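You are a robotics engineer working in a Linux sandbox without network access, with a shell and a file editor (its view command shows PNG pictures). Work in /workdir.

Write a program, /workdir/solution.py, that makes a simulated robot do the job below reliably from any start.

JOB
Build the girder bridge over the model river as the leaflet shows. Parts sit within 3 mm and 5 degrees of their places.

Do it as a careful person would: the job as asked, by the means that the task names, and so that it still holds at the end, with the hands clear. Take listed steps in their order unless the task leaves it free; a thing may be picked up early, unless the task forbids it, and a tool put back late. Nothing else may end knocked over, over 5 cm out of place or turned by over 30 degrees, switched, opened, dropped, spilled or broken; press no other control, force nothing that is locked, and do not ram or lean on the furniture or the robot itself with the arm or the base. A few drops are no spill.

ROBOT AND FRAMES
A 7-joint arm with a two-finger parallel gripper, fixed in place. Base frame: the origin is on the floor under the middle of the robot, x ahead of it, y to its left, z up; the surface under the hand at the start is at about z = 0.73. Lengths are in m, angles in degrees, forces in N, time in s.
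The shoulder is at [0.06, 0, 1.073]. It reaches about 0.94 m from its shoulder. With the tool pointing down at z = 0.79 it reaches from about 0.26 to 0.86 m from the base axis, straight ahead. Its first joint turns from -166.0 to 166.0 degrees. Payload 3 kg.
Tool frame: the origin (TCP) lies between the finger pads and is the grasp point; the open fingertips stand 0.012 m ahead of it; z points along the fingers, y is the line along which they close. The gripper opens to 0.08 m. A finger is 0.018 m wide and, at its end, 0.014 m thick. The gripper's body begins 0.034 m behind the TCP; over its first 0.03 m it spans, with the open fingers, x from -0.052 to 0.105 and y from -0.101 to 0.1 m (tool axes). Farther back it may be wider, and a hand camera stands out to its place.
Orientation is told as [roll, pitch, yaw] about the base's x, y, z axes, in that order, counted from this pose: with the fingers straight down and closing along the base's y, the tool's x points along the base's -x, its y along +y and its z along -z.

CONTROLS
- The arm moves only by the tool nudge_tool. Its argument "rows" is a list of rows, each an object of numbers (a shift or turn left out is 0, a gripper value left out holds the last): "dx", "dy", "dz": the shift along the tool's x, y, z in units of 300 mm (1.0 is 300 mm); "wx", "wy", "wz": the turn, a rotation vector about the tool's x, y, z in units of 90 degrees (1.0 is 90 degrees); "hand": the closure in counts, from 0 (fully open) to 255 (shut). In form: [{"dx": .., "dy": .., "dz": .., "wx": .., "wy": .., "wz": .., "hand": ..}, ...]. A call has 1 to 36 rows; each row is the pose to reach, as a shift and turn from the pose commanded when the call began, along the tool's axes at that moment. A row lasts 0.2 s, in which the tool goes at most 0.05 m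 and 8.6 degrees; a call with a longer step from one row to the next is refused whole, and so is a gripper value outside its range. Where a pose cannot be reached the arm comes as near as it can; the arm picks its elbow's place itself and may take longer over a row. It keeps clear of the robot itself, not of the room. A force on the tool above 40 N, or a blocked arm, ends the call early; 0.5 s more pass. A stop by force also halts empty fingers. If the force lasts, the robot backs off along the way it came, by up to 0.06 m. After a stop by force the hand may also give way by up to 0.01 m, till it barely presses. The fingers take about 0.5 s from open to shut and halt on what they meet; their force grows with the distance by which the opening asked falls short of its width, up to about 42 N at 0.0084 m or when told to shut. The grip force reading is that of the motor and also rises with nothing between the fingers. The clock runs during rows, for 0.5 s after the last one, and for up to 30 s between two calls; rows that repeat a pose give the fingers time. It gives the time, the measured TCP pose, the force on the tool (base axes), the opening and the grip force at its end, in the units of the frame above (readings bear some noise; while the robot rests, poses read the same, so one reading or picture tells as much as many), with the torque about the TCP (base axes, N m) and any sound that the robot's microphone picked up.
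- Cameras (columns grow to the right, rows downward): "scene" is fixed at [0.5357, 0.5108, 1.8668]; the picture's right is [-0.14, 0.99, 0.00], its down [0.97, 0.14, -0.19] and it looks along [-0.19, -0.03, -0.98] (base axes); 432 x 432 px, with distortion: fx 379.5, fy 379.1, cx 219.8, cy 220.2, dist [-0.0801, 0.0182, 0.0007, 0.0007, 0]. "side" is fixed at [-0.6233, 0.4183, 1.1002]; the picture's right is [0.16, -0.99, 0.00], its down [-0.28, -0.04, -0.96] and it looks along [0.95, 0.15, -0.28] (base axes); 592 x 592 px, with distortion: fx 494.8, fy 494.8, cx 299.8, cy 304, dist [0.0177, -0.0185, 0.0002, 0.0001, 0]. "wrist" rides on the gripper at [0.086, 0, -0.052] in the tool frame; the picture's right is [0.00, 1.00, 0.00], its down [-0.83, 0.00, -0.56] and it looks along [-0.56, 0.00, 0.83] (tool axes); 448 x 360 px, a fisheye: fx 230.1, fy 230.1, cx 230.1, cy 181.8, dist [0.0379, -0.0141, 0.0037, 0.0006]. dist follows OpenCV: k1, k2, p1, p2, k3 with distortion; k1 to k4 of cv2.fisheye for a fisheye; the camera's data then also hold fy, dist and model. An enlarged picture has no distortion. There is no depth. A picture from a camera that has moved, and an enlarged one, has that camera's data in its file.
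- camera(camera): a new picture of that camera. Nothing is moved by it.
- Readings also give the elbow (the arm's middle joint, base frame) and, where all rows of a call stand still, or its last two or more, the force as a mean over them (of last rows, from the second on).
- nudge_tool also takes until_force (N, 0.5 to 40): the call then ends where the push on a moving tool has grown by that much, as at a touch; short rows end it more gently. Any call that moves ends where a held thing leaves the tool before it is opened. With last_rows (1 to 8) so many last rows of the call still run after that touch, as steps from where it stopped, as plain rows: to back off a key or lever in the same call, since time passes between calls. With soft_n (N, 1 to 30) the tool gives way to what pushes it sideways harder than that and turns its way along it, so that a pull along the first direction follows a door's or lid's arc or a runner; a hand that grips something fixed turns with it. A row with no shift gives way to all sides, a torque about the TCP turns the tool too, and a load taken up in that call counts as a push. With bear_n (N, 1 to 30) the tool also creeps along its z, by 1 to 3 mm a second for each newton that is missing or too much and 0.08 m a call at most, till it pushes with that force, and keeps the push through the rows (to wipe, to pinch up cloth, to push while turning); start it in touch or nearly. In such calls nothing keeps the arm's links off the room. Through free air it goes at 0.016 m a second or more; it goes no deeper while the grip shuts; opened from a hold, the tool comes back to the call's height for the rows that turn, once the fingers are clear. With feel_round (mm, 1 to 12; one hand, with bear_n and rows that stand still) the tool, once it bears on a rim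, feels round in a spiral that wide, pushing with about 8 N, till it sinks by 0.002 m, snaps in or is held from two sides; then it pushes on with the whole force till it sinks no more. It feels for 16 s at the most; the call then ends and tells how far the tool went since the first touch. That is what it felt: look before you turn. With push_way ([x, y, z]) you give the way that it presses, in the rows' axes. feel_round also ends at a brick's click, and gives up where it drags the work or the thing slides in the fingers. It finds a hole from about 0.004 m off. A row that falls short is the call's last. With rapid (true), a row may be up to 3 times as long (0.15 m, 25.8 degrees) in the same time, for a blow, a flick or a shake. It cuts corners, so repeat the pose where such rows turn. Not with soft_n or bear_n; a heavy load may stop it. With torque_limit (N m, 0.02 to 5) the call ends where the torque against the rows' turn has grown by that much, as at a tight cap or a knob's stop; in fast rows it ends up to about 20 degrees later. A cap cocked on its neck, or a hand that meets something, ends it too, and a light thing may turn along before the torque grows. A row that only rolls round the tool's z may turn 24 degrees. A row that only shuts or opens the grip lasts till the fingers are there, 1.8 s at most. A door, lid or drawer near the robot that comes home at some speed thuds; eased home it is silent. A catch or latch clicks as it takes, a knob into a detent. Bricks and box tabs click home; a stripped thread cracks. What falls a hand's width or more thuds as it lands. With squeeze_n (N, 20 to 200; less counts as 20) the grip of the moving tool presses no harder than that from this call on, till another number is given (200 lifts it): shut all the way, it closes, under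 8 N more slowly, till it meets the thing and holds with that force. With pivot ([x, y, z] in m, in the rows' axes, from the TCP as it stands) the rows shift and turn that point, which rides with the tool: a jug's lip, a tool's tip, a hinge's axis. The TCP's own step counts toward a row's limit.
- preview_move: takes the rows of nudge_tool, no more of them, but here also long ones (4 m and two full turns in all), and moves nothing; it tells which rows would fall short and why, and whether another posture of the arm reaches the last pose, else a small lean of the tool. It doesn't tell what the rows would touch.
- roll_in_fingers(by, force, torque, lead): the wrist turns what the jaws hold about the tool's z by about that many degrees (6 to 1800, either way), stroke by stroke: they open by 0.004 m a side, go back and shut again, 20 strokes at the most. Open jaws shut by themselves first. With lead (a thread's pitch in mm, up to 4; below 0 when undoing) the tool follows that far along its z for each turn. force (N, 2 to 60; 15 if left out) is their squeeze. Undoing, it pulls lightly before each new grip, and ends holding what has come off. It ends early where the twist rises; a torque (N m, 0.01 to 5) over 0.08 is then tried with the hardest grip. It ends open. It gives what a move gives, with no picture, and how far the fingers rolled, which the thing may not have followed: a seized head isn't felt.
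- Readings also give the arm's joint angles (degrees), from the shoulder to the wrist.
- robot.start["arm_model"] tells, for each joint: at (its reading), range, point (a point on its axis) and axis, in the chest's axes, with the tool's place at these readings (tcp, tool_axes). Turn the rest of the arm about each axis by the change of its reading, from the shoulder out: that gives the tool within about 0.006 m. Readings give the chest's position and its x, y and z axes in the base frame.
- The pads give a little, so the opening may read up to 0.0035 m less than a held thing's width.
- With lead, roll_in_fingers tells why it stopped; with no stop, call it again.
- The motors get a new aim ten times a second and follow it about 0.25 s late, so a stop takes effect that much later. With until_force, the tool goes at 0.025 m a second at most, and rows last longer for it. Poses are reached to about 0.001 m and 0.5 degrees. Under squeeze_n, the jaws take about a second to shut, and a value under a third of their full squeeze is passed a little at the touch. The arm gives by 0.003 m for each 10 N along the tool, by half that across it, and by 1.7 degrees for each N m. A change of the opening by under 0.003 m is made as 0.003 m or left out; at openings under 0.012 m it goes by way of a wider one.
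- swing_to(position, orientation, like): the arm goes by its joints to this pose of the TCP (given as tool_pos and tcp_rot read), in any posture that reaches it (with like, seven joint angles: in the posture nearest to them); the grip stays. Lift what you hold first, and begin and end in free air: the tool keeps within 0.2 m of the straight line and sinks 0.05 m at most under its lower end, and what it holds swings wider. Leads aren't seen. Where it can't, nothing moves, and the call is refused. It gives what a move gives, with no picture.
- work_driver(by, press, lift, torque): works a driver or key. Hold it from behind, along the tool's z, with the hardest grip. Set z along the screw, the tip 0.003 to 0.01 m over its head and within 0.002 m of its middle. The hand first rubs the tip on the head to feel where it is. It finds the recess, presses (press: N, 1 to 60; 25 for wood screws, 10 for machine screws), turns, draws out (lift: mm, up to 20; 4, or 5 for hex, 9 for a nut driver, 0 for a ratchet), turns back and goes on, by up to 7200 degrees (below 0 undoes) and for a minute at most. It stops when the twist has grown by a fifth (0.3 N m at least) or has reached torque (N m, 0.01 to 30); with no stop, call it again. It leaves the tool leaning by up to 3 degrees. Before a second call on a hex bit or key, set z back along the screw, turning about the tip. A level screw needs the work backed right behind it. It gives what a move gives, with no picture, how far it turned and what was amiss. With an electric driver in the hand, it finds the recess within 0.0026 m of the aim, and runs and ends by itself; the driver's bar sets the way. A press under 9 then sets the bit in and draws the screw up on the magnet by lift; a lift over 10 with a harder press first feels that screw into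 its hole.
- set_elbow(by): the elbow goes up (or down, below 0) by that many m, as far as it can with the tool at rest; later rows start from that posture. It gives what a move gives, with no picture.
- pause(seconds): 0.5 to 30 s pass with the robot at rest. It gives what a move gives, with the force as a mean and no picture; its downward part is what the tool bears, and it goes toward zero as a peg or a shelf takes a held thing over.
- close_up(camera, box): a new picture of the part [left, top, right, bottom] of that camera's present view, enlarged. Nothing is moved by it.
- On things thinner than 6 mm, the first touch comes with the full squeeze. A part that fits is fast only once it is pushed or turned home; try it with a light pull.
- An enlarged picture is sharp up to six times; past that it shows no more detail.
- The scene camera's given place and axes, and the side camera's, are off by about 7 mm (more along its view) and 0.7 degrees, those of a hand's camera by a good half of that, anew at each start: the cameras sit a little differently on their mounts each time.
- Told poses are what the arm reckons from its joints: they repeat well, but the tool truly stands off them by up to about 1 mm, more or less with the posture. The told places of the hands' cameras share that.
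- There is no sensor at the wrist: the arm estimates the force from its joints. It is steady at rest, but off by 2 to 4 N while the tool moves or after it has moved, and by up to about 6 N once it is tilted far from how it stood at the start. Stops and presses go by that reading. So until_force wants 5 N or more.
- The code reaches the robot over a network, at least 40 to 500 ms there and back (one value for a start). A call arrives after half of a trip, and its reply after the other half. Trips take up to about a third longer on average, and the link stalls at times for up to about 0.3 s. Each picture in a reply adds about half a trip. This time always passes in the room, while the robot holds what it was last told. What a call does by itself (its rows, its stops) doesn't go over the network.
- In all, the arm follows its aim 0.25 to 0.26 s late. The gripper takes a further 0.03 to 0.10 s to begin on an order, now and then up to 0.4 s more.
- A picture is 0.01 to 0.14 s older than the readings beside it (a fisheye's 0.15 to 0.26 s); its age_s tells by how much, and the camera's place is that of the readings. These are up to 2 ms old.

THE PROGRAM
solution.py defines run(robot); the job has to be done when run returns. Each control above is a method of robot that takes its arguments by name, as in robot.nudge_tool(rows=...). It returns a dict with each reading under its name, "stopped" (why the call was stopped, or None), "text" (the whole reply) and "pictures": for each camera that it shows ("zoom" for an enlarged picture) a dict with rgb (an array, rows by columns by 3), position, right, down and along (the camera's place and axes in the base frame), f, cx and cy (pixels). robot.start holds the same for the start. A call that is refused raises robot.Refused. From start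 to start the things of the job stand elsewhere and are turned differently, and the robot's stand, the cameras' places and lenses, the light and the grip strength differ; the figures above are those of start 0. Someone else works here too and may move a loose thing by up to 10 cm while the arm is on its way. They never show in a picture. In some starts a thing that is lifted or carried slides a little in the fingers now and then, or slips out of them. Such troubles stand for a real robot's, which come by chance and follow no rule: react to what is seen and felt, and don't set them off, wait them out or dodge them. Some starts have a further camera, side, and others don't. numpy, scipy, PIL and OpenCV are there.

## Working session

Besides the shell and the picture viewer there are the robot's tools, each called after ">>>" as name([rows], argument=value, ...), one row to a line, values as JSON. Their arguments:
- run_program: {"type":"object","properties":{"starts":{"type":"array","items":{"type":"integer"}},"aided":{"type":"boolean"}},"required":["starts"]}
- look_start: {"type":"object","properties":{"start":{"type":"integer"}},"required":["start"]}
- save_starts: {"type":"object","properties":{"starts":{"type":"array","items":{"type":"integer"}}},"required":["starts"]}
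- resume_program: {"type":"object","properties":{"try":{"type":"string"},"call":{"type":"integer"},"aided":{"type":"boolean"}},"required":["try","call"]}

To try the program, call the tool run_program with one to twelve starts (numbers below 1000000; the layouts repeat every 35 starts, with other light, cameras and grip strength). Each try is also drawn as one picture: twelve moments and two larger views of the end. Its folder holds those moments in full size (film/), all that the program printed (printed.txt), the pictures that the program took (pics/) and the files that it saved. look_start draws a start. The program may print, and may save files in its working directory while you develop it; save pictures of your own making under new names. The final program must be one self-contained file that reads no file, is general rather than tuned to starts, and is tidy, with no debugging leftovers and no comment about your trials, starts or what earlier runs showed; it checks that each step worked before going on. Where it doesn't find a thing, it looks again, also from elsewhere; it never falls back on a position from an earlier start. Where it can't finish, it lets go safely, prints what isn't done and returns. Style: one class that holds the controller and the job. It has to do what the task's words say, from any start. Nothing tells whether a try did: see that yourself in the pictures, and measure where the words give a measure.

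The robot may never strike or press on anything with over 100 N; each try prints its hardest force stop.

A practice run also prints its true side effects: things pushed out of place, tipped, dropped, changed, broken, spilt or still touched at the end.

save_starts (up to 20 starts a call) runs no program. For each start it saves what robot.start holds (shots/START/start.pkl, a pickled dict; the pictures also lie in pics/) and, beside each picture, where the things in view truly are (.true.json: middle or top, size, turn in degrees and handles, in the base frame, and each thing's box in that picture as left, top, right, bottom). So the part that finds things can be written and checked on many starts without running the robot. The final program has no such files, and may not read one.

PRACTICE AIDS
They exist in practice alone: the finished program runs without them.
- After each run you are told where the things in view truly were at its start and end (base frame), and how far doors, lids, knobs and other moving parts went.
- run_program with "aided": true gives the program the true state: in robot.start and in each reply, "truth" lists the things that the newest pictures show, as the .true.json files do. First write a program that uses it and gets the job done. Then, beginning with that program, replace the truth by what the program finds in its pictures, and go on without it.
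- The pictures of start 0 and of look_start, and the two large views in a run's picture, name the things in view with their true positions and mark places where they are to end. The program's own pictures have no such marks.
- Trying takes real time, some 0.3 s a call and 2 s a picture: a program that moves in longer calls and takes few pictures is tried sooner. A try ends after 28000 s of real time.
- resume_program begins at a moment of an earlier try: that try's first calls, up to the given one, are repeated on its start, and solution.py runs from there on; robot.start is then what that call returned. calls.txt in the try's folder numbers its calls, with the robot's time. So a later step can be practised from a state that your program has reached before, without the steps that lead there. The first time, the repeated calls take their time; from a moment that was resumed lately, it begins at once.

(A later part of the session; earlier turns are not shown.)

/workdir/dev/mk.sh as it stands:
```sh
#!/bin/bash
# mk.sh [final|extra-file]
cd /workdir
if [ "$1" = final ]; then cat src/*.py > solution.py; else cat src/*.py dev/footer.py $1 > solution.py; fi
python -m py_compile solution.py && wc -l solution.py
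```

```bash
cd /workdir; sed -n 421,820p src/e_main.py; cat dev/footer.py
```

```text
                          for x, y in starts), key=lambda one: one.match)
            if result.count < 90 or result.match < 0.4:
                return np.zeros(3)
            places.append(result.pose[:3, 3])
        return (places[0] - places[1]) * (1, 1, 0)

    def misfit(self, step, views):
        """How far a part is from the place of this step, as a share of what is allowed; nan if the place isn't seen."""
        expected = self.base @ step.place
        others = [thing for thing in self.bridge() if gap(thing[1], expected)[0] > 1]
        slips = [(0, 0, 0), (0, 4, 0), (0, 4, 2.5), (0, 4, -2.5)] + [(x, 2, 0) for x in (6, -6, 12, -12, 18, -18)]
        starts = [expected @ shift(x, 0, z) @ turn(Y, pitch) for x, z, pitch in slips]
        result = best_fit(step.shape, starts, views, (2, 2, 2, 2, 2, 2), axes=expected, others=others)
        if result.count < 60:
            return np.nan
        if result.match < (0.3 if result.colour > 0.3 else 0.5):
            return np.inf
        errors = apply(result.pose, step.shape.vertices) - apply(expected, step.shape.vertices)
        return max(np.linalg.norm(errors, axis=2).max() / 4.2, np.linalg.norm(errors.mean((0, 1))) / 2.8,
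                   np.linalg.norm(self.sway(views)) / 2.5 if step is STEPS[-1] else 0)

    def judge(self, step, views):
        """The misfit of a step's part. Where it seems only a little amiss, a close look decides."""
        misfit = self.misfit(step, views)
        if 1 < misfit < 2.5:
            tools = [self.base @ step.place @ half @ frame(Z * step.shape.high, TOOL_DOWN) for half in HALF_TURNS]
            views = self.look_closely(min(tools, key=lambda tool: strain(tool) + gap(tool, self.tool)[1] / 90))
            self.check_base(views)
            misfit = self.misfit(step, views)
        return misfit

    def inspect(self, views):
        """Checks the base and the parts that nothing covers; those that don't sit right are to be built in again."""
        if not self.check_base(views):
            self.base = self.find_base(self.overlook(self.base[:3, 3], 600))
            self.check_base(views)
        uppermost = max(self.built, key=lambda step: step.place[2, 3], default=None)
        for step in self.built:
            if (step.shape is uppermost.shape or step.shape is TRACK) and self.judge(step, views) > 1:
                self.built = without(self.built, step)
        self.pending = [step for step in STEPS if all(step is not done for done in self.built)]
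        if self.pending and self.judge(self.pending[0], views) < 1:
            self.built.append(self.pending.pop(0))

    # ------------------------------------------------------------ planning

    def plans(self, part, goals, options, extras=0):
        """Grasps, out of these options, that take a part from where it lies to one of the goals; the best first."""
        if not goals or not options:
            return []
        around, elsewhere = self.obstacles(), self.obstacles(part)
        grasp_costs, widths, poses = options
        picks, drops = part.pose @ poses, np.array(goals)[:, None] @ poses
        turning = abs(twist_of(picks) - twist_of(self.tool)) + abs(twist_of(picks) - twist_of(drops))
        tried = sum(abs(tools - tool)[..., :3, :].dot([40, 40, 40, 1]).sum(-1) < radius
                    for tools in (picks, drops) for tool, radius in self.dead_ends)
        at_pick, at_drop = (np.maximum(strain(tools), strain(backed(tools, 55))) for tools in (picks, drops))
        costs = grasp_costs + 3 * tried + at_pick + at_drop + turning / 600 + np.reshape(extras, (-1, 1))
        slack = shift(z=0.4 if part.shape is TRACK else 0)

        @cache
        def fingers_room(k):
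            between_jaws = picks[k, None, :3, 3], picks[k, None, :3, :3], np.array([[PAD_HALF, widths[k] / 2, 10]])
            if clearance(between_jaws, elsewhere)[0] < -1:
                return -np.inf, None
            return max((min(room(make_hand(opening), [picks[k], backed(picks[k], 30)], around), 0) - loss
                        - risk(picks[k], opening, elsewhere), opening)
                       for opening, loss in ((widths[k] + 14, 0), (widths[k] + 7, 0.3)) if opening <= 80)

        plans, limit, tries = [], 25 + np.min(extras) / 2, 0
        for index in np.argsort(costs, axis=None):
            goal, k = divmod(index, len(poses))
            if costs[goal, k] > limit or tries > 800:
                break
            spare, opening = fingers_room(k)
            if spare > -4:
                drop, tries = slack @ drops[goal, k], tries + 1
                tight = min(room(make_hand(widths[k] + 6), [drop, backed(drop, 30)], elsewhere), 0)
                if tight > -3:
                    plans.append(Record(cost=costs[goal, k] - spare - tight, part=part, goal=goals[goal], step=None,
                                        rough=False, grasp=poses[k], width=widths[k], opening=opening))
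                    limit = min(limit, plans[-1].cost + 0.7)
        return sorted(plans, key=lambda plan: plan.cost)

    def berths(self, part, attitudes):
        """Free places, on the boards or between them, where a part can rest with one of these rolls and pitches."""
        shape, obstacles = part.shape, self.obstacles(part)
        if shape.name in HOLDERS and attitudes == [(0, 0)]:
            poses = [holder @ half for holder in self.holders(shape) for half in HALF_TURNS]
            return [pose for pose in poses if all(gap(pose, other.pose)[0] > 20 for other in self.loose)]
        post = make_solid([block(25, 25, (3, 100))])
        spots = [board @ shift(x, y, 8) for board in self.boards for x in (-70, 0, 70) for y in (-100, -50, 0)]
        spots.sort(key=lambda spot: gap(spot, part.pose)[0] / 20 + np.linalg.norm(spot[:3, 3] - SHOULDER) / 10
                   - clearance(boxes_of([(post, spot)]), obstacles, 80).min())
        if len(self.boards) == 2:
            spots.insert(0, frame(np.mean([apply(board, -115 * Y) for board in self.boards], axis=0)))
        rests = [resting(shape, *attitude, 0.4) for attitude in attitudes]
        poses = (spot @ turn(Z, angle) @ rest for spot in spots for angle in range(0, 360, 30) for rest in rests)

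        def fit_for_it(pose):
            # A long, thin part that stands on its end may topple, and must then still come to lie on a board.
            if slender(shape) and abs(pose[2, 0]) > 0.9:
                toppled = apply(pose, shape.middle + np.outer((1, -1), 140 * Y))
                on_boards = [(abs(apply(inv(board), toppled))[:, :2] < 165).all(1) for board in self.boards]
                if not np.any(on_boards, axis=0).all() or np.linalg.norm(toppled - SHOULDER, axis=1).max() > 800:
                    return False
            return clearance(boxes_of([(shape, shift(z=12) @ pose)]), obstacles).min() > 11

        return list(islice(filter(fit_for_it, poses), 36 * len(rests)))

    def plans_by_berth(self, part, goals, roll):
        """Grasps that put a part down where it can be taken to a goal: upright, or on its end if it has fallen."""
        berths = self.berths(part, [(0, 90), (0, -90)] if roll else [(0, 0)])
        lying, upright, onward = part.pose, grasps(part.shape, 0), []
        for part.pose in berths:
            onward.append(min((plan.cost for plan in self.plans(part, goals, upright)), default=np.inf))
        part.pose = lying
        return self.plans(part, berths, grasps(part.shape, roll), np.add(onward, 3))

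    def plans_to_clear(self, part):
        """Grasps that merely take a part, as it lies, to a free place: any one, so that a second try differs."""
        roll, plans = roll_of(part.pose), []
        berths = self.berths(part, [(roll, 0)])
        extras = 10 + self.chance.random(len(berths))
        for angle in range(int(round(roll / 15)) * 15 - 30, int(round(roll / 15)) * 15 + 31, 15):
            plans += self.plans(part, berths, grasps(part.shape, angle), extras + abs(angle - roll) / 15)
            slant = (angle + 90) % 180 - 90
            if slender(part.shape) and 0 < abs(slant) <= 60:
                options = grasps(part.shape, angle - slant, slant)
                plans += self.plans(part, berths, options, extras + (abs(angle - roll) + abs(slant)) / 15)
        for plan in plans:
            plan.rough = True
        return plans

    def transfers(self, part, step):
        """Plans for the next transfer of a part on its way into the bridge, or out of the way; the best first."""
        if part.shape is not step.shape:
            return sorted(self.plans_to_clear(part), key=lambda plan: plan.cost)
        goals = [self.base @ step.place @ half for half in HALF_TURNS]
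        roll = 0 if abs(part.pose[2, 0]) > 0.9 else 90 * round(roll_of(part.pose) / 90)
        plans = [] if roll else self.plans(part, goals, grasps(part.shape, 0))
        for plan in plans:
            plan.step = step
        if all(plan.cost > 8 for plan in plans):
            plans += self.plans_by_berth(part, goals, roll)
        if all(plan.cost > 18 for plan in plans) and (not plans or settled(part.shape, part.pose) is None):
            plans += self.plans_to_clear(part)
        return sorted(plans, key=lambda plan: plan.cost + 8 * plan.rough)

    def plan_for(self, part, step):
        """The best transfer of a part that the arm can make, or None."""
        for _ in range(6):
            plans = self.transfers(part, step)
            for plan in plans[:4]:
                pick, drop = part.pose @ plan.grasp, plan.goal @ plan.grasp
                way = [backed(pick, 55), pick, raised(pick, 100), raised(drop, 50), drop, backed(drop, 55)]
                if self.reachable(way):
                    return plan
                self.dead_ends.append((drop if self.reachable(way[:3]) else pick, 45))
            if not plans:
                break
        return None

    # ------------------------------------------------------------ handling

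    def locate(self, part, views):
        """Corrects a loose part's pose from close pictures; tells whether it is still there."""
        shape, others = part.shape, self.things(part)
        steps = [(0, 0), (0, 3), (0, -3)] + [(x, 0) for x in (4.5, -4.5, 9, -9, 18, -18)]
        best = best_fit(shape, [part.pose @ shift(*step) for step in steps], views, LYING, others=others)
        if (slender(shape) and best.match < 0.6) or (shape is PIER and best.pose[2, 2] < 0.7):
            # From afar, it is easily taken for one that lies the other way round.
            rival = best_fit(shape, [swung(shape, best.pose, 180 * X)], views, LYING, (2, 4), others=others)
            best = rival if rival.merit > (1.3 if slender(shape) else 1) * abs(best.merit) else best
        latest = fit(shape, best.pose, views[-1:], UNMOVED, 0.5, others=others)
        if best.count < 100 or best.match < (0.35 if best.colour > 0.3 else 0.55) or latest.match < 0.33:
            return False
        part.pose, level = best.pose, settled(shape, best.pose)
        if level is not None:
            result = fit(shape, level, views, (5, 5, 0.3, 0.1, 0.1, 5), 1.5, others=others)
            if result.support > 0.9 * best.support:
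                part.pose = result.pose
        return True

    def neighbours(self, parts):
        """The other loose parts that lie within a finger's width of these, the nearest first."""
        boxes = boxes_of([(part.shape, part.pose) for part in parts])
        others = [(clearance(boxes_of([(other.shape, other.pose)]), boxes).min(), other)
                  for other in self.loose if other.shape is not parts[0].shape]
        return [other for distance, other in sorted(others, key=lambda pair: pair[0]) if distance < 25]

    def approach(self, step, stuck):
        """Brings the open hand over a part for this step or, if stuck, over one that hems it in; gives the plan."""
        parts = sorted((part for part in self.loose if part.shape is step.shape),
                       key=lambda part: gap(part.pose, self.base @ step.place)[0] / 2000 - part.pose[2, 2])
        for part in parts + self.neighbours(parts) * stuck:
            self.focus = part.pose
            for looks in range(4):
                plan, expected = self.plan_for(part, step), part.pose
                if plan is None:
                    break
                if not self.locate(part, self.look_closely(expected @ plan.grasp, plan.opening)):
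                    self.dead_ends.append((expected @ plan.grasp, 20))
                    raise RuntimeError(f'the {part.shape.name} is not where it was')
                if max(gap(expected, part.pose)) < 4 and (looks or not plan.rough):
                    return plan
        raise RuntimeError(f'there is no way to grip the {step.shape.name}')

    def pick(self, plan):
        part = plan.part
        tool = part.pose @ plan.grasp
        self.go(blend(self.tool, backed(tool, 45)))
        self.dead_ends.append((tool, 20))
        if self.feel_to(tool) > 2.5:
            raise RuntimeError(f'the fingers met something beside the {part.shape.name}')
        self.follow([self.tool] * 2, 0, squeeze_n=40)
        if self.opening < 2.5 or not (plan.rough or -4 < self.opening - plan.width < 2.5):
            raise RuntimeError(f'the fingers did not close on the {part.shape.name}')
        self.dead_ends.pop()
        self.loose, pose = without(self.loose, part), inv(self.tool) @ part.pose
        self.held = Record(shape=part.shape, pose=pose if plan.rough else squared(pose, plan.grasp), rough=plan.rough,
                           grip=plan.grasp[:3, 3], origin=part.pose)
        self.go(blend(self.tool, raised(self.tool, 22), 8))

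    def check_hold(self, view):
        """Measures how the held part sits in the fingers, where it may have slid; tells whether it could."""
        held = self.held
        if held.shape is RAILING and abs(held.pose[1, 1]) > 0.99:
            # From above, a railing's bars show only how it lies sideways; a slide shows on the face of its end.
            pose = fit(RAILING, self.tool @ held.pose, [view], (0.01, 1, 0.01, 0.4, 0.01, 0.4), 1.2, self.tool).pose
            hold, near_end = inv(self.tool) @ pose, RAILING.middle + X * RAILING.high * np.sign(held.pose[0, 0])
            view = self.magnify(apply(pose, near_end))
            best = fit_held(RAILING_ENDS, hold, self.tool, [view], partial(end_face_match, view))
        else:
            best = fit_held(held.shape, held.pose, self.tool, [view])
        if best.match < 0.42:
            return False
        # The jaws centre what they hold, which shows where their middle truly is.
        aside = shift(y=apply(inv(self.tool) @ best.pose, held.grip)[1] * (abs(held.pose[1, 1]) > 0.99))
        self.tool, self.offset = self.tool @ aside, self.offset @ aside
        self.camera_on_hand = inv(aside) @ self.camera_on_hand
        held.pose = inv(self.tool) @ best.pose
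        return True

    def let_go(self):
        """Opens the fingers as wide as there is room for, and draws them back."""
        obstacles, self.held, away = self.obstacles(), None, backed(self.tool, 55)
        openings = [min(round(self.opening) + play, 80) for play in (7, 12, 20)]
        opening = max(openings, key=lambda width: min(room(make_hand(width), [self.tool], obstacles), 0) + width / 50)
        self.follow([self.tool] * 2, opening)
        self.go(blend(self.tool, away, 14))

    def straighten(self):
        """With a seated railing in the fingers, pushes the deck back over the middle of the base."""
        for _ in range(3):
            views = [self.photograph(NEAR)]
            sway = self.sway(views) if self.check_base(views) else np.zeros(3)
            if np.linalg.norm(sway) < 1:
                break
            self.follow([frame(sway) @ self.tool] * 2)
            self.base = frame(sway / 2) @ self.base

    def build_in(self, step, goal):
        """Lowers the held part into its place, lets go, and checks that it sits right."""
        place, self.focus = inv(self.base) @ goal, goal

        def aim(height):
            return shift(z=height) @ self.base @ place @ inv(self.held.pose)

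        def measure():
            view = self.photograph(NEAR)
            if not self.check_hold(view):
                raise RuntimeError(f'the {step.shape.name} cannot be made out in the fingers')
            return self.check_base([view])

        def seated():
            if self.tool[2, 3] - aim(0)[2, 3] < 2.1:
                return True
            measure()
            distance, angle = gap(self.tool @ self.held.pose, self.base @ place)
            return distance < 3.6 and angle < 1.5

        def feel_round():
            self.follow([self.tool] * 3, bear_n=9, feel_round=2, push_way=(-self.tool[2, :3]).tolist())
            return seated()

        self.travel(aim(step.depth + 10))
        if not measure():
            raise RuntimeError('the base is not where it was')
        for attempt in range(4):
            for _ in range(3):
                self.feel_to(aim(step.depth + 4))
                measure()
                distance, angle = gap(self.tool, aim(step.depth + 4))
                if distance < 1.5 and angle < 0.7:
                    break
            self.follow([aim(step.depth + 2)] * 2)
            self.feel_to(aim(0.6))
            if seated() or (attempt and feel_round()):
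                break
            self.go(blend(self.tool, shift(z=step.depth + 2) @ self.tool, 8))
        else:
            raise RuntimeError(f'the {step.shape.name} does not go home')
        if step.shape is TRACK:
            # The fingertips have come down on the girders, and would drag them over as they open.
            self.follow([shift(z=1.6) @ self.tool] * 2)
        elif step.shape is RAILING:
            self.straighten()
        tool = self.tool
        self.let_go()
        self.built.append(self.pending.pop(0))
        views = [self.photograph(NEAR), self.look_aside(tool)]
        if not (self.check_base(views) and self.judge(step, views) < 1):
            raise RuntimeError(f'the {step.shape.name} does not seem to sit right')

    def set_down(self, goal):
        """Puts the held part down on a board: by sight as far as it shows, then by touch."""
        self.focus = goal
        self.travel(goal @ inv(self.held.pose))
        for height in (18, 6):
            seen = not self.held.rough and self.check_hold(self.photograph(NEAR))
            tool = goal @ inv(self.held.pose)
            self.feel_to(shift(z=height) @ tool)
        self.feel_to(shift(z=-4 if seen else -12) @ tool)
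        part = Record(shape=self.held.shape, pose=self.tool @ self.held.pose, score=0.5, merit=0.1)
        self.let_go()
        self.loose.append(part)
        return seen

    def free_hand(self):
        """Puts down what the hand holds, opens it and takes it up, clear of everything."""
        if self.held:
            self.follow(blend(self.tool, raised(self.tool, 15), 8))
            part = Record(shape=self.held.shape, pose=self.tool @ self.held.pose)
            berths = self.berths(part, [(90 * round(roll_of(part.pose) / 90), 0)])
            plans = self.plans(part, berths, [np.zeros(1), [self.opening], inv(self.held.pose)[None]])
            self.set_down(plans[0].goal if plans else self.held.origin)
        elif self.opening > 2.5:
            self.follow([self.tool] * 2, self.opening + 7)
        self.follow(blend(self.tool, self.above(self.tool, TABLE + 170), 20))
        if strain(self.tool) > 1:
            self.follow(blend(self.tool, frame(0.2 * (SHOULDER - self.tool[:3, 3])) @ self.tool))

    def recover(self, thorough):
        """After a mishap: frees the hand and looks at the place where it happened, if need be at all the rest too."""
        mishap, holding = self.focus, self.held is not None
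        self.free_hand()
        for pose in self.boards * thorough + [self.focus] * holding + [mishap]:
            self.rescan(pose[:3, 3], 200)

    def advance(self, stuck):
        """Takes the next part one transfer nearer to its place."""
        step = self.pending[0]
        if not any(part.shape is step.shape for part in self.loose):
            return self.search(step.shape)
        plan = self.approach(step, stuck)
        self.pick(plan)
        if plan.step:
            self.build_in(step, plan.goal)
        elif not self.set_down(plan.goal):
            self.rescan(plan.goal[:3, 3], 200)
        if not self.pending:
            self.inspect(self.look_twice(self.base[:3, 3], 340))

    def build(self):
        amiss, troubles = False, []
        for _ in range(6 * len(STEPS)):
            setbacks = troubles.count(len(self.built))
            try:
                if amiss:
                    self.recover(thorough=setbacks % 3 == 0)
                else:
                    self.advance(stuck=setbacks > 1)
                amiss = False
            except (RuntimeError, self.robot.Refused) as trouble:
                amiss = True
                troubles.append(len(self.built))
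                print(f'Trouble: {trouble}.')
            if len(troubles) > MOST_TROUBLES or not (self.pending or amiss):
                break

    def run(self):
        for stage in (lambda: (self.survey(), self.build()), self.free_hand):
            try:
                stage()
            except (RuntimeError, self.robot.Refused) as trouble:
                print(f'Stopped: {trouble}.')
        print('Not built in: ' + ', '.join(step.shape.name for step in self.pending) if self.pending
              else 'The bridge is built.')


def run(robot):
    BridgeBuilder(robot).run()


# ======== development logging ========
import pickle as _pk, time as _tm, sys as _sys, traceback as _tb
np.set_printoptions(suppress=True, linewidth=200, formatter={'float': lambda v: f'{v:.1f}'.replace('-0.0', '0.0').removesuffix('.0')})
_LOG = open('log.txt', 'w', buffering=1); _PICS = []; _FITS = []; _T0 = _tm.time()
def _say(*a): print(f'[{_tm.time()-_T0:5.0f}]', *a, file=_LOG)
_mv = make_view
def make_view(picture, *a):
    v = _mv(picture, *a); v.id = len(_PICS) - 1; return v
def _ps(p):
    e = Rotation.from_matrix(p[:3, :3]).as_euler('xyz', degrees=True); return f'{p[:3,3].round(1)}{e.round(1)}'
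class _Proxy:
    def __init__(s, r): s._r = r; s.start = r.start; s.Refused = r.Refused; s.n = 0; s.b = None
    def __getattr__(s, name):
        f = getattr(s._r, name)
        def call(**kw):
            r = f(**kw); s.n += 1
            if name == 'close_up':
                b = s.b
                _PICS.append(dict(pic=dict(r['pictures']['zoom'], rgb=cv2.imencode('.png', r['pictures']['zoom']['rgb'])[1]), call=s.n, truth=r.get('truth'), tool=camera_of(r['pictures']['zoom']) @ inv(b.camera_on_hand), width=b.opening, mount=b.mount.copy(), where=_sys._getframe(2).f_code.co_name, t=_tm.time()-_T0))
                _say(f'  #{s.n} pic {len(_PICS)-1} creep', step_of(inv(b.tool) @ _PICS[-1]['tool']) if kw['camera'] == 'wrist' else '')
            elif name == 'preview_move':
                if r.get('would fall short'): _say(f'  #{s.n} preview', r['text'][:300].replace('\n', ' '))
            else:
                M = frame(np.multiply(r['tool_pos'], 1000), Rotation.from_euler('xyz', r['tcp_rot'], degrees=True).as_matrix() @ TOOL_DOWN)
                if 'rows' not in kw: s.C = M
                else: s.C = s.C @ pose_of(np.array([kw['rows'][-1].get(k, 0) for k in ('dx', 'dy', 'dz', 'wx', 'wy', 'wz')]) * ([300] * 3 + [90] * 3))
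                e = step_of(inv(s.C) @ M)
                if r['stopped']: s.C = M
                _say(f"  #{s.n} {name[:5]} {len(kw.get('rows', []))} {[k[:5] for k in kw if k != 'rows']} t={r['t']}", M[:3, 3].round(1), r['tcp_rot'], 'e', e.round(1), 'F', np.round(r['wrist_force']), 'w', round(r['width'] * 1000, 1), 'q', np.round(r['joint angles'][1:]), (r['stopped'] or '')[:70])
            return r
        return call
def _state(b):
    return dict(base=None if b.base is None else b.base.copy(), boards=[p.copy() for p in b.boards], loose=[(p.shape.name, p.pose.copy()) for p in b.loose], built=[(s.shape.name, s.place) for s in b.built],
                held=b.held and (b.held.shape.name, b.held.pose.copy()), tool=b.tool.copy(), mount=b.mount.copy(), room=[(getattr(s, 'name', 'wall'), p) for s, p in b.room_things[1:]])
_fit = fit
def fit(shape, pose, views, *a, **k):
    r = _fit(shape, pose, views, *a, **k)
    _FITS.append((views[-1].id, shape.name, r.pose, r.match, r.count, r.support, pose)); return r
_BEST = [None]; _bf = best_fit; _fh = fit_held
def fit_held(shape, hold, tool, views, *a):
    r = _fh(shape, hold, tool, views, *a); _BEST[0] = (0, shape.name, r.pose, r.match, r.count, r.support, tool @ hold); return r
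def best_fit(shape, starts, *a, **k):
    r = _bf(shape, starts, *a, **k); _BEST[0] = (0, shape.name, r.pose, r.match, r.count, r.merit, starts[0]); _BEST.append(_BEST[0]); return r
def _wrap(name):
    f = getattr(BridgeBuilder, name)
    def g(b, *a, **k):
        before = [(p.shape.name, p.pose) for p in b.loose]; n = len(_FITS); held = b.held and b.held.pose.copy(); base = None if b.base is None else b.base.copy()
        if name in ('search', 'set_down', 'recover', 'rescan', 'untangle'): _say('==', name, len(b.built))
        del _BEST[1:]
        if name == 'advance': _say('== complete', b.pending[0].shape.name, len(b.built))
        try:
            r = f(b, *a, **k)
        except Exception as e:
            if not getattr(e, 'seen', 0): e.seen = 1; _say('!!', name, e, [round(float(x[3]), 2) for x in _FITS[n:]][:8])
            raise
        finally:
            if _PICS and name in ('locate', 'check_base', 'check_hold', 'misfit', 'survey_board', 'calibrate', 'take_stock'): _PICS[-1]['state'] = _state(b)
        F = _FITS[n:]
        if name == 'advance': _FITS.clear()
        pass; best = _BEST[0] if F else None
        if name == 'check_hold': _say('  hold', step_of(b.held.pose @ inv(held)), f'm={best[3]:.2f}/{best[5]:.2f} n={best[4]}')
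        if name == 'check_base': _say('  base', step_of(inv(base) @ b.base), f'm={max(x[3] for x in F):.2f}')
        if name in ('locate', 'misfit') and best:
            for best in _BEST[1:]: _say(' ', name, best[1], round(float(r), 2), step_of(inv(best[6]) @ best[2]), _ps(best[2]), f'm={best[3]:.2f}/{best[5]:.2f} n={best[4]}')
        if name == 'plan_for' and r: _say('  plan', f'{r.cost:.2f}', 'grasp', _ps(r.grasp), 'open', r.opening, 'direct' if r.step else 'clear' if r.rough else 'berth')
        if name == 'calibrate': _say('  mount', step_of(b.mount), _ps(b.base), f'm={F[-1][3]:.2f}')
        if name in ('survey', 'rescan'):
            for p in b.loose:
                if name == 'survey' or not any(n == p.shape.name and gap(q, p.pose)[0] < 4 for n, q in before): _say('  loose', p.shape.name, _ps(p.pose), round(getattr(p, 'score', 0), 2))
            if name == 'rescan':
                for t in _PICS[-1]['truth'] or []:
                    key = t['name'].split()[-1]
                    if key in ('pier', 'cap', 'girder', 'beam', 'railing', 'deck') and not any(np.linalg.norm(apply(q, s.middle) - np.multiply(t['centre'], 1000)) < 5 for s, q in b.things()): _say('  ?? UNKNOWN', key, t['centre'], t['yaw'], t['tilt'])
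            for s, p in (b.room_things[1:] + [(BOARD, p) for p in b.boards]) * (name == 'survey'): _say('  fixed', getattr(s, 'name', 'wall'), _ps(p))
        return r
    setattr(BridgeBuilder, name, g)
for _n in ('untangle', 'advance', 'search', 'rescan', 'set_down', 'recover', 'check_hold', 'check_base', 'locate', 'misfit', 'plan_for', 'calibrate', 'survey', 'survey_board', 'take_stock', 'approach', 'pick', 'build_in', 'go'): _wrap(_n)
def run(robot):
    p = _Proxy(robot); b = p.b = BridgeBuilder(p); p.C = b.tool.copy()
    try:
        _DEV(b) if '_DEV' in globals() else b.run()
    except Exception:
        _say(_tb.format_exc()); print(_tb.format_exc()[-200:])
    finally:
        _pk.dump((_PICS, []), open('log.pkl', 'wb')); _say('end')
_rec = BridgeBuilder.recover; _NREC = {}
def _recover(b, **k):
    n = len(b.built); _NREC[n] = _NREC.get(n, 0) + 1
    if _NREC[n] > 5: raise KeyError('dev abort: too many troubles on one step')
    return _rec(b, **k)
BridgeBuilder.recover = _recover
_lg = BridgeBuilder.let_go
def _let_go(b):
    held = b.held; pose = b.tool @ held.pose; _lg(b)
    if slender(held.shape) and abs(pose[2, 0]) > 0.9 and _PICS[-1]['truth']:
        b.photograph(NEAR)
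        _say('  STOOD?', held.shape.name, f'believed tilt {np.degrees(np.arcsin(pose[2, 1])):.1f}', apply(pose, held.shape.middle), [(t['centre'], t['tilt']) for t in _PICS[-1]['truth'] if held.shape.name in t['name']])
BridgeBuilder.let_go = _let_go
```

```bash
cd /workdir; cp -r src src_v9; dev/mk.sh; df -h /workdir | tail -1; ls runs | tail -5; cat dev/err.py; cat dev/sum.py
```

```text
1711 solution.py
/dev/vda        252G  5.2G   76G   7% /
039_start1031
039_start1034
039_start1035
039_start1039
040_start1006
"""errors of the finished bridge against the base, from the last truth"""
import sys,glob,pickle,numpy as np
NOM={'stone pier':[(x,0) for x in(-85,85)],'pier cap':[(x,0) for x in(-85,85)],'plate girder':[(0,y) for y in(-30,30)],'cross beam':[(x,0) for x in(-96,-32,32,96)],'track deck':[(0,0)],'bridge railing':[(0,y) for y in(-45,45)]}
for pat in sys.argv[1:]:
  for f in sorted(glob.glob(f'/workdir/runs/{pat}*/log.pkl')):
    P=pickle.load(open(f,'rb'))[0]; T=P[-1]['truth']
    if not T or not any(t['name']=='river base' for t in T): continue
    B=next(t for t in T if t['name']=='river base'); c=np.array(B['centre'][:2])*1000; a=np.radians(B['yaw'])
    R=np.array([[np.cos(a),np.sin(a)],[-np.sin(a),np.cos(a)]]); out={}
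    for t in T:
        if t['name'] in NOM:
            p=R@(np.array(t['centre'][:2])*1000-c); e=min((p-n for n in NOM[t['name']]),key=np.linalg.norm); out.setdefault(t['name'].split()[1][:3],[]).append(e)
    if max(np.linalg.norm(e) for v in out.values() for e in v)>10: continue
    print(f[14:26],' '.join(f'{k}'+''.join(f'({e[0]:.0f},{e[1]:.0f})' for e in v).replace('-0','0') for k,v in out.items()),f'max {max(np.linalg.norm(e) for v in out.values() for e in v):.1f}')
import sys,glob,re
for d in sorted(glob.glob(f'/workdir/runs/{sys.argv[1]}*'),key=lambda d:int(d.split('start')[-1])):
    L=open(d+'/log.txt').read().split('\n'); cur=''
    print('##',d.split('/')[-1],'layout',int(d.split('start')[-1])%35,L[-2][:8], open(d+'/printed.txt').read().strip().split('\n')[-1][:70])
    n=0
    for i,l in enumerate(L):
        if '== complete' in l: cur=l.split('complete ')[1]
        if '!!' in l or 'Error' in l:
            n+=1
            if n<=int(sys.argv[2] if sys.argv[2:] else 4): print(f'   {i+1} [{cur}]',re.sub(r'np.float64|; the commanded.*one','',l[8:])[:150])
    if n>4: print('   ...',n)
```

>>> run_program(starts=[1006,1025,1007,1067,1068,1029,1053,1014,1077,1018], aided=true)

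```text
start 1006: the program ran to its end; ended at 489 s after 344 calls; force stops 0; side effects: none; picture: runs/041_start1006/film.png
truly, at the start (base frame, m): river base middle [0.646, 0.052, 0.742], turned -18.0 degrees; stone pier middle [0.519, 0.416, 0.765], turned 142.0 degrees; pier cap middle [0.69, 0.347, 0.746], turned -176.0 degrees; plate girder middle [0.782, 0.339, 0.757], turned -90.0 degrees; cross beam middle [0.593, 0.312, 0.748], turned 63.0 degrees; cross beam middle [0.542, 0.243, 0.748], turned -69.0 degrees; bridge railing middle [0.74, 0.339, 0.758], turned -90.0 degrees; stone pier middle [0.546, -0.342, 0.765], turned 121.0 degrees; pier cap middle [0.549, -0.26, 0.746], turned -100.0 degrees; plate girder middle [0.764, -0.269, 0.757], turned -100.0 degrees; cross beam middle [0.523, -0.177, 0.748], turned 77.0 degrees; cross beam middle [0.515, -0.213, 0.748], turned 82.0 degrees; bridge railing middle [0.723, -0.261, 0.758], turned -100.0 degrees; track deck middle [0.659, -0.25, 0.747], turned -100.0 degrees; bridge deck board middle [0.65, -0.248, 0.743], turned -100.0 degrees
truly, at the end (base frame, m): river base middle [0.646, 0.052, 0.742], turned -18.0 degrees; stone pier middle [0.565, 0.079, 0.773], turned 162.0 degrees; pier cap middle [0.565, 0.078, 0.8], turned 162.0 degrees; plate girder middle [0.655, 0.081, 0.815], turned 162.0 degrees; cross beam middle [0.615, 0.062, 0.831], turned -18.0 degrees; cross beam middle [0.554, 0.082, 0.831], turned -18.0 degrees; bridge railing middle [0.66, 0.096, 0.85], turned -17.0 degrees; stone pier middle [0.727, 0.027, 0.773], turned 162.0 degrees; pier cap middle [0.726, 0.027, 0.8], turned -18.0 degrees; plate girder middle [0.636, 0.024, 0.815], turned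 162.0 degrees; cross beam middle [0.737, 0.024, 0.831], turned 162.0 degrees; cross beam middle [0.676, 0.042, 0.831], turned 162.0 degrees; bridge railing middle [0.632, 0.01, 0.85], turned 162.0 degrees; track deck middle [0.646, 0.052, 0.838], turned -18.0 degrees; bridge leaflet middle [1.004, 0.03, 0.863], turned -89.0 degrees; bridge parts board middle [0.666, 0.34, 0.743], turned -90.0 degrees
The bridge is built.

start 1025: the program ran to its end; ended at 499 s after 341 calls; force stops 0; side effects: none; picture: runs/041_start1025/film.png
truly, at the start (base frame, m): river base middle [0.381, 0.417, 0.742], turned -36.0 degrees; stone pier middle [0.063, 0.68, 0.765], turned 167.0 degrees; pier cap middle [0.189, 0.567, 0.746], turned -119.0 degrees; plate girder middle [0.214, 0.677, 0.757], turned -49.0 degrees; cross beam middle [0.032, 0.6, 0.748], turned -146.0 degrees; cross beam middle [0.143, 0.472, 0.748], turned 67.0 degrees; bridge railing middle [0.182, 0.649, 0.758], turned -49.0 degrees; stone pier middle [0.62, 0.01, 0.765], turned 46.0 degrees; pier cap middle [0.553, -0.047, 0.746], turned 79.0 degrees; plate girder middle [0.632, 0.229, 0.757], turned -37.0 degrees; cross beam middle [0.476, 0.079, 0.748], turned -37.0 degrees; cross beam middle [0.395, 0.143, 0.746], turned -84.0 degrees; bridge railing middle [0.607, 0.196, 0.758], turned -37.0 degrees; track deck middle [0.568, 0.144, 0.747], turned -37.0 degrees; bridge deck board middle [0.563, 0.137, 0.743], turned -37.0 degrees; bridge leaflet middle [0.62, 0.614, 0.863], turned -46.0 degrees
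truly, at the end (base frame, m): river base middle [0.381, 0.417, 0.742], turned -36.0 degrees; stone pier middle [0.312, 0.467, 0.773], turned 143.0 degrees; pier cap middle [0.312, 0.467, 0.8], turned 144.0 degrees; plate girder middle [0.398, 0.441, 0.815], turned -36.0 degrees; cross beam middle [0.354, 0.435, 0.831], turned 144.0 degrees; cross beam middle [0.303, 0.473, 0.831], turned -36.0 degrees; bridge railing middle [0.407, 0.453, 0.85], turned -36.0 degrees; stone pier middle [0.449, 0.367, 0.773], turned 144.0 degrees; pier cap middle [0.449, 0.367, 0.8], turned 144.0 degrees; plate girder middle [0.363, 0.393, 0.815], turned -36.0 degrees; cross beam middle [0.406, 0.397, 0.831], turned -36.0 degrees; cross beam middle [0.458, 0.36, 0.831], turned -36.0 degrees; bridge railing middle [0.354, 0.38, 0.85], turned -36.0 degrees; track deck middle [0.38, 0.416, 0.838], turned -36.0 degrees; bridge leaflet middle [0.62, 0.614, 0.863], turned -46.0 degrees; bridge parts board middle [0.127, 0.6, 0.743], turned -49.0 degrees
The bridge is built.

start 1007: the program ran to its end; ended at 617 s after 428 calls; force stops 0; side effects: none; picture: runs/041_start1007/film.png
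truly, at the start (base frame, m): river base middle [0.28, 0.485, 0.742], turned 43.0 degrees; stone pier middle [0.064, 0.545, 0.765], turned -22.0 degrees; pier cap middle [-0.015, 0.644, 0.746], turned -36.0 degrees; plate girder middle [0.134, 0.8, 0.757], turned -36.0 degrees; cross beam middle [0.144, 0.645, 0.748], turned -65.0 degrees; cross beam middle [0.018, 0.759, 0.748], turned -80.0 degrees; bridge railing middle [0.11, 0.766, 0.758], turned -36.0 degrees; stone pier middle [0.537, 0.057, 0.746], turned -73.0 degrees; pier cap middle [0.435, 0.172, 0.746], turned -33.0 degrees; plate girder middle [0.595, 0.339, 0.757], turned -48.0 degrees; cross beam middle [0.413, 0.221, 0.748], turned -48.0 degrees; cross beam middle [0.378, 0.26, 0.748], turned -48.0 degrees; bridge railing middle [0.564, 0.311, 0.758], turned -48.0 degrees; track deck middle [0.515, 0.267, 0.747], turned -48.0 degrees; bridge deck board middle [0.508, 0.261, 0.743], turned -48.0 degrees; bridge parts board middle [0.066, 0.706, 0.743], turned -36.0 degrees
truly, at the end (base frame, m): river base middle [0.28, 0.485, 0.742], turned 43.0 degrees; stone pier middle [0.217, 0.427, 0.773], turned 42.0 degrees; pier cap middle [0.218, 0.427, 0.8], turned -138.0 degrees; plate girder middle [0.261, 0.507, 0.815], turned -138.0 degrees; cross beam middle [0.351, 0.549, 0.831], turned -139.0 degrees; cross beam middle [0.304, 0.506, 0.831], turned -139.0 degrees; bridge railing middle [0.251, 0.518, 0.85], turned -138.0 degrees; stone pier middle [0.343, 0.543, 0.773], turned 43.0 degrees; pier cap middle [0.343, 0.542, 0.8], turned 42.0 degrees; plate girder middle [0.3, 0.462, 0.815], turned -138.0 degrees; cross beam middle [0.257, 0.463, 0.831], turned 41.0 degrees; cross beam middle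 [0.209, 0.42, 0.831], turned 41.0 degrees; bridge railing middle [0.309, 0.449, 0.85], turned -138.0 degrees; track deck middle [0.281, 0.484, 0.838], turned 42.0 degrees; bridge leaflet middle [0.568, 0.674, 0.863], turned -42.0 degrees; bridge parts board middle [0.066, 0.706, 0.743], turned -36.0 degrees
Trouble: the fingers did not close on the pier.
Trouble: the cross beam has slipped from the fingers.
Trouble: the railing does not seem to sit right.
The bridge is built.

start 1067: the program ran to its end; ended at 550 s after 360 calls; force stops 0; side effects: none; picture: runs/041_start1067/film.png
truly, at the start (base frame, m): river base middle [0.459, 0.54, 0.742], turned -50.0 degrees; stone pier middle [0.05, 0.769, 0.763], turned 170.0 degrees; pier cap middle [0.11, 0.674, 0.746], turned -49.0 degrees; plate girder middle [0.291, 0.791, 0.757], turned -49.0 degrees; cross beam middle [0.219, 0.7, 0.748], turned -98.0 degrees; cross beam middle [0.146, 0.59, 0.748], turned -9.0 degrees; bridge railing middle [0.26, 0.764, 0.758], turned -49.0 degrees; stone pier middle [0.654, 0.093, 0.763], turned -156.0 degrees; pier cap middle [0.598, 0.201, 0.746], turned -42.0 degrees; plate girder middle [0.72, 0.379, 0.757], turned -42.0 degrees; cross beam middle [0.551, 0.243, 0.748], turned -42.0 degrees; cross beam middle [0.478, 0.304, 0.747], turned 44.0 degrees; bridge railing middle [0.692, 0.348, 0.758], turned -42.0 degrees; track deck middle [0.648, 0.3, 0.747], turned -42.0 degrees
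truly, at the end (base frame, m): river base middle [0.459, 0.539, 0.742], turned -50.0 degrees; stone pier middle [0.405, 0.605, 0.773], turned 130.0 degrees; pier cap middle [0.405, 0.605, 0.8], turned -50.0 degrees; plate girder middle [0.436, 0.521, 0.815], turned -50.0 degrees; cross beam middle [0.398, 0.614, 0.831], turned 130.0 degrees; cross beam middle [0.439, 0.565, 0.831], turned -50.0 degrees; bridge railing middle [0.425, 0.511, 0.85], turned -50.0 degrees; stone pier middle [0.514, 0.474, 0.773], turned 129.0 degrees; pier cap middle [0.514, 0.474, 0.8], turned -50.0 degrees; plate girder middle [0.482, 0.559, 0.815], turned -50.0 degrees; cross beam middle [0.48, 0.515, 0.831], turned -50.0 degrees; cross beam middle [0.521, 0.467, 0.831], turned -50.0 degrees; bridge railing middle [0.494, 0.569, 0.85], turned -50.0 degrees; track deck middle [0.46, 0.54, 0.838], turned -50.0 degrees; bridge leaflet middle [0.734, 0.732, 0.863], turned -38.0 degrees; bridge deck board middle [0.642, 0.293, 0.743], turned -42.0 degrees
The bridge is built.

start 1068: the program ran to its end; ended at 516 s after 375 calls; force stops 0; side effects: none; picture: runs/041_start1068/film.png
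truly, at the start (base frame, m): river base middle [0.36, 0.455, 0.742], turned -119.0 degrees; stone pier middle [0.089, 0.785, 0.765], turned 15.0 degrees; pier cap middle [0.192, 0.658, 0.746], turned -161.0 degrees; plate girder middle [0.244, 0.773, 0.757], turned -50.0 degrees; cross beam middle [0.153, 0.554, 0.748], turned 74.0 degrees; cross beam middle [0.005, 0.714, 0.748], turned -45.0 degrees; bridge railing middle [0.212, 0.747, 0.758], turned -50.0 degrees; stone pier middle [0.646, 0.115, 0.765], turned -88.0 degrees; pier cap middle [0.57, 0.167, 0.746], turned -37.0 degrees; plate girder middle [0.675, 0.356, 0.757], turned -37.0 degrees; cross beam middle [0.519, 0.205, 0.748], turned -37.0 degrees; cross beam middle [0.423, 0.243, 0.747], turned -149.0 degrees; bridge railing middle [0.65, 0.322, 0.758], turned -37.0 degrees; track deck middle [0.611, 0.27, 0.747], turned -37.0 degrees; bridge deck board middle [0.606, 0.263, 0.743], turned -37.0 degrees
truly, at the end (base frame, m): river base middle [0.36, 0.455, 0.742], turned -119.0 degrees; stone pier middle [0.401, 0.529, 0.773], turned 61.0 degrees; pier cap middle [0.32, 0.381, 0.8], turned -119.0 degrees; plate girder middle [0.334, 0.47, 0.815], turned -119.0 degrees; cross beam middle [0.407, 0.539, 0.831], turned 61.0 degrees; cross beam middle [0.375, 0.483, 0.831], turned -119.0 degrees; bridge railing middle [0.321, 0.476, 0.85], turned -119.0 degrees; stone pier middle [0.319, 0.381, 0.773], turned 61.0 degrees; pier cap middle [0.401, 0.529, 0.8], turned 61.0 degrees; plate girder middle [0.386, 0.44, 0.815], turned -119.0 degrees; cross beam middle [0.344, 0.427, 0.831], turned 61.0 degrees; cross beam middle [0.314, 0.371, 0.831], turned -119.0 degrees; bridge railing middle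 [0.4, 0.432, 0.85], turned -119.0 degrees; track deck middle [0.36, 0.455, 0.838], turned -119.0 degrees; bridge leaflet middle [0.692, 0.693, 0.863], turned -53.0 degrees; bridge parts board middle [0.155, 0.7, 0.743], turned -50.0 degrees
Trouble: the cross beam is not where it was.
The bridge is built.

start 1029: the program ran to its end; ended at 541 s after 375 calls; force stops 0; side effects: none; picture: runs/041_start1029/film.png
truly, at the start (base frame, m): river base middle [0.445, 0.448, 0.742], turned 52.0 degrees; stone pier middle [0.104, 0.812, 0.765], turned 38.0 degrees; pier cap middle [0.056, 0.605, 0.746], turned -160.0 degrees; plate girder middle [0.243, 0.808, 0.757], turned -47.0 degrees; cross beam middle [0.02, 0.734, 0.748], turned -27.0 degrees; cross beam middle [0.236, 0.652, 0.748], turned -18.0 degrees; bridge railing middle [0.213, 0.779, 0.758], turned -47.0 degrees; stone pier middle [0.594, 0.095, 0.765], turned 25.0 degrees; pier cap middle [0.559, 0.165, 0.746], turned -53.0 degrees; plate girder middle [0.712, 0.318, 0.757], turned -53.0 degrees; cross beam middle [0.482, 0.185, 0.748], turned 149.0 degrees; cross beam middle [0.485, 0.298, 0.748], turned -44.0 degrees; bridge railing middle [0.678, 0.292, 0.758], turned -53.0 degrees; track deck middle [0.697, 0.149, 0.743], turned -50.0 degrees; bridge deck board middle [0.62, 0.247, 0.743], turned -53.0 degrees
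truly, at the end (base frame, m): river base middle [0.445, 0.448, 0.742], turned 52.0 degrees; stone pier middle [0.497, 0.516, 0.773], turned 52.0 degrees; pier cap middle [0.497, 0.515, 0.8], turned -128.0 degrees; plate girder middle [0.422, 0.467, 0.815], turned -128.0 degrees; cross beam middle [0.466, 0.474, 0.831], turned -128.0 degrees; cross beam middle [0.505, 0.525, 0.831], turned 52.0 degrees; bridge railing middle [0.41, 0.476, 0.85], turned -128.0 degrees; stone pier middle [0.393, 0.381, 0.773], turned 52.0 degrees; pier cap middle [0.393, 0.382, 0.8], turned 52.0 degrees; plate girder middle [0.47, 0.431, 0.815], turned -128.0 degrees; cross beam middle [0.426, 0.424, 0.831], turned -127.0 degrees; cross beam middle [0.387, 0.373, 0.831], turned -127.0 degrees; bridge railing middle [0.482, 0.422, 0.85], turned -128.0 degrees; track deck middle [0.445, 0.448, 0.838], turned -128.0 degrees; bridge leaflet middle [0.712, 0.666, 0.863], turned -64.0 degrees; bridge deck board middle [0.62, 0.247, 0.743], turned -53.0 degrees
The bridge is built.

start 1053: the program ran to its end; ended at 252 s after 109 calls; force stops 0; side effects: none; picture: runs/041_start1053/film.png
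truly, at the start (base frame, m): river base middle [0.427, 0.447, 0.742], turned -103.0 degrees; stone pier middle [0.142, 0.646, 0.765], turned -140.0 degrees; pier cap middle [0.119, 0.512, 0.745], turned -109.0 degrees; plate girder middle [0.259, 0.764, 0.757], turned -44.0 degrees; cross beam middle [0.276, 0.621, 0.748], turned -142.0 degrees; cross beam middle [0.206, 0.565, 0.748], turned 6.0 degrees; bridge railing middle [0.23, 0.734, 0.758], turned -44.0 degrees; stone pier middle [0.785, 0.079, 0.757], turned 143.0 degrees; pier cap middle [0.553, 0.086, 0.746], turned -38.0 degrees; plate girder middle [0.728, 0.297, 0.757], turned -45.0 degrees; cross beam middle [0.599, 0.179, 0.748], turned 35.0 degrees; cross beam middle [0.476, 0.24, 0.736], turned 135.0 degrees; bridge railing middle [0.699, 0.267, 0.758], turned -45.0 degrees; track deck middle [0.653, 0.221, 0.747], turned -45.0 degrees; bridge deck board middle [0.646, 0.215, 0.743], turned -45.0 degrees
truly, at the end (base frame, m): river base middle [0.427, 0.447, 0.742], turned -103.0 degrees; stone pier middle [0.408, 0.364, 0.774], turned -103.0 degrees; pier cap middle [0.119, 0.512, 0.745], turned -109.0 degrees; plate girder middle [0.259, 0.764, 0.757], turned -44.0 degrees; cross beam middle [0.276, 0.621, 0.748], turned -142.0 degrees; cross beam middle [0.206, 0.565, 0.748], turned 6.0 degrees; bridge railing middle [0.23, 0.734, 0.758], turned -44.0 degrees; stone pier middle [0.785, 0.079, 0.757], turned 143.0 degrees; pier cap middle [0.553, 0.086, 0.746], turned -38.0 degrees; plate girder middle [0.728, 0.297, 0.757], turned -45.0 degrees; cross beam middle [0.599, 0.179, 0.748], turned 35.0 degrees; cross beam middle [0.476, 0.24, 0.736], turned 135.0 degrees; bridge railing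 middle [0.699, 0.267, 0.758], turned -45.0 degrees; track deck middle [0.653, 0.221, 0.747], turned -45.0 degrees; bridge deck board middle [0.646, 0.215, 0.743], turned -45.0 degrees
Trouble: there is no way to grip the pier.
Trouble: there is no way to grip the pier.
Trouble: there is no way to grip the pier.
Trouble: there is no way to grip the pier.
Trouble: there is no way to grip the pier.
Trouble: there is no way to grip the pier.
n] > 5: raise KeyError('dev abort: too many troubles on one step')
                     ^^^^^^^^^^^^^^^^^^^^^^^^^^^^^^^^^^^^^^^^^^^^^^^^^^^^^^^^^^
KeyError: 'dev abort: too many troubles on one step'

start 1014: the program ran to its end; ended at 695 s after 439 calls; force stops 0; side effects: none; picture: runs/041_start1014/film.png
truly, at the start (base frame, m): river base middle [0.506, 0.525, 0.742], turned -40.0 degrees; stone pier middle [0.068, 0.753, 0.746], turned -46.0 degrees; pier cap middle [0.15, 0.617, 0.746], turned -60.0 degrees; plate girder middle [0.316, 0.76, 0.757], turned -47.0 degrees; cross beam middle [0.198, 0.746, 0.748], turned -165.0 degrees; cross beam middle [0.252, 0.54, 0.748], turned 26.0 degrees; bridge railing middle [0.286, 0.731, 0.758], turned -47.0 degrees; stone pier middle [0.647, 0.137, 0.765], turned 15.0 degrees; pier cap middle [0.512, 0.224, 0.746], turned -150.0 degrees; plate girder middle [0.777, 0.339, 0.757], turned -45.0 degrees; cross beam middle [0.603, 0.211, 0.748], turned -45.0 degrees; cross beam middle [0.549, 0.305, 0.74], turned -48.0 degrees; bridge railing middle [0.748, 0.31, 0.758], turned -45.0 degrees; track deck middle [0.788, 0.183, 0.743], turned 128.0 degrees; bridge deck board middle [0.696, 0.257, 0.743], turned -45.0 degrees
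truly, at the end (base frame, m): river base middle [0.506, 0.525, 0.742], turned -40.0 degrees; stone pier middle [0.441, 0.579, 0.773], turned 140.0 degrees; pier cap middle [0.442, 0.579, 0.8], turned -40.0 degrees; plate girder middle [0.525, 0.547, 0.815], turned -40.0 degrees; cross beam middle [0.482, 0.545, 0.831], turned 140.0 degrees; cross beam middle [0.432, 0.586, 0.831], turned -40.0 degrees; bridge railing middle [0.534, 0.558, 0.85], turned -40.0 degrees; stone pier middle [0.57, 0.47, 0.773], turned -40.0 degrees; pier cap middle [0.57, 0.469, 0.8], turned 140.0 degrees; plate girder middle [0.487, 0.501, 0.815], turned -40.0 degrees; cross beam middle [0.53, 0.503, 0.831], turned -40.0 degrees; cross beam middle [0.579, 0.462, 0.831], turned -40.0 degrees; bridge railing middle [0.476, 0.489, 0.85], turned -40.0 degrees; track deck middle [0.505, 0.524, 0.838], turned 140.0 degrees; bridge parts board middle [0.232, 0.681, 0.743], turned -47.0 degrees; bridge leaflet middle [0.752, 0.703, 0.863], turned -32.0 degrees
Trouble: the cross beam has slipped from the fingers.
The bridge is built.

start 1077: the program ran to its end; ended at 643 s after 432 calls; force stops 0; side effects: none; picture: runs/041_start1077/film.png
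truly, at the start (base frame, m): river base middle [0.28, 0.485, 0.742], turned 43.0 degrees; stone pier middle [0.064, 0.545, 0.765], turned -22.0 degrees; pier cap middle [-0.015, 0.644, 0.746], turned -36.0 degrees; plate girder middle [0.134, 0.8, 0.757], turned -36.0 degrees; cross beam middle [0.144, 0.645, 0.748], turned -65.0 degrees; cross beam middle [0.018, 0.759, 0.748], turned -80.0 degrees; bridge railing middle [0.11, 0.766, 0.758], turned -36.0 degrees; stone pier middle [0.537, 0.057, 0.746], turned -73.0 degrees; pier cap middle [0.435, 0.172, 0.746], turned -33.0 degrees; plate girder middle [0.595, 0.339, 0.757], turned -48.0 degrees; cross beam middle [0.413, 0.221, 0.748], turned -48.0 degrees; cross beam middle [0.378, 0.26, 0.748], turned -48.0 degrees; bridge railing middle [0.564, 0.311, 0.758], turned -48.0 degrees; track deck middle [0.515, 0.267, 0.747], turned -48.0 degrees
truly, at the end (base frame, m): river base middle [0.28, 0.485, 0.742], turned 43.0 degrees; stone pier middle [0.343, 0.542, 0.773], turned 42.0 degrees; pier cap middle [0.343, 0.542, 0.8], turned -138.0 degrees; plate girder middle [0.261, 0.507, 0.815], turned -138.0 degrees; cross beam middle [0.352, 0.549, 0.831], turned 41.0 degrees; cross beam middle [0.257, 0.463, 0.831], turned -138.0 degrees; bridge railing middle [0.25, 0.518, 0.85], turned -138.0 degrees; stone pier middle [0.218, 0.428, 0.773], turned -137.0 degrees; pier cap middle [0.217, 0.428, 0.8], turned 42.0 degrees; plate girder middle [0.3, 0.463, 0.815], turned -138.0 degrees; cross beam middle [0.304, 0.506, 0.831], turned 42.0 degrees; cross beam middle [0.209, 0.42, 0.831], turned 41.0 degrees; bridge railing middle [0.31, 0.45, 0.85], turned -138.0 degrees; track deck middle [0.281, 0.485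, 0.838], turned 42.0 degrees; bridge leaflet middle [0.568, 0.674, 0.863], turned -42.0 degrees; bridge parts board middle [0.066, 0.706, 0.743], turned -36.0 degrees
Trouble: the girder has slipped from the fingers.
Trouble: the cross beam has slipped from the fingers.
The bridge is built.

start 1018: the program ran to its end; ended at 636 s after 397 calls; force stops 0; side effects: none; picture: runs/041_start1018/film.png
truly, at the start (base frame, m): river base middle [0.427, 0.447, 0.742], turned -103.0 degrees; stone pier middle [0.142, 0.646, 0.765], turned -140.0 degrees; pier cap middle [0.119, 0.512, 0.745], turned -109.0 degrees; plate girder middle [0.259, 0.764, 0.757], turned -44.0 degrees; cross beam middle [0.276, 0.621, 0.748], turned -142.0 degrees; cross beam middle [0.206, 0.565, 0.748], turned 6.0 degrees; bridge railing middle [0.23, 0.734, 0.758], turned -44.0 degrees; stone pier middle [0.785, 0.079, 0.757], turned 143.0 degrees; pier cap middle [0.553, 0.086, 0.746], turned -38.0 degrees; plate girder middle [0.728, 0.297, 0.757], turned -45.0 degrees; cross beam middle [0.599, 0.179, 0.748], turned 35.0 degrees; cross beam middle [0.476, 0.24, 0.736], turned 135.0 degrees; bridge railing middle [0.699, 0.267, 0.758], turned -45.0 degrees; track deck middle [0.653, 0.221, 0.747], turned -45.0 degrees
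truly, at the end (base frame, m): river base middle [0.427, 0.447, 0.742], turned -103.0 degrees; stone pier middle [0.408, 0.364, 0.773], turned -102.0 degrees; pier cap middle [0.408, 0.364, 0.8], turned -103.0 degrees; plate girder middle [0.398, 0.454, 0.815], turned -103.0 degrees; cross beam middle [0.45, 0.54, 0.831], turned -103.0 degrees; cross beam middle [0.42, 0.416, 0.831], turned -103.0 degrees; bridge railing middle [0.385, 0.457, 0.85], turned -103.0 degrees; stone pier middle [0.447, 0.53, 0.773], turned -103.0 degrees; pier cap middle [0.447, 0.53, 0.8], turned 77.0 degrees; plate girder middle [0.457, 0.44, 0.815], turned -103.0 degrees; cross beam middle [0.406, 0.353, 0.831], turned 77.0 degrees; cross beam middle [0.434, 0.478, 0.831], turned -103.0 degrees; bridge railing middle [0.472, 0.437, 0.85], turned -103.0 degrees; track deck middle [0.428, 0.446, 0.838], turned -103.0 degrees; bridge leaflet middle [0.771, 0.609, 0.863], turned -37.0 degrees; bridge deck board middle [0.647, 0.215, 0.743], turned -45.0 degrees
The bridge is built.
```

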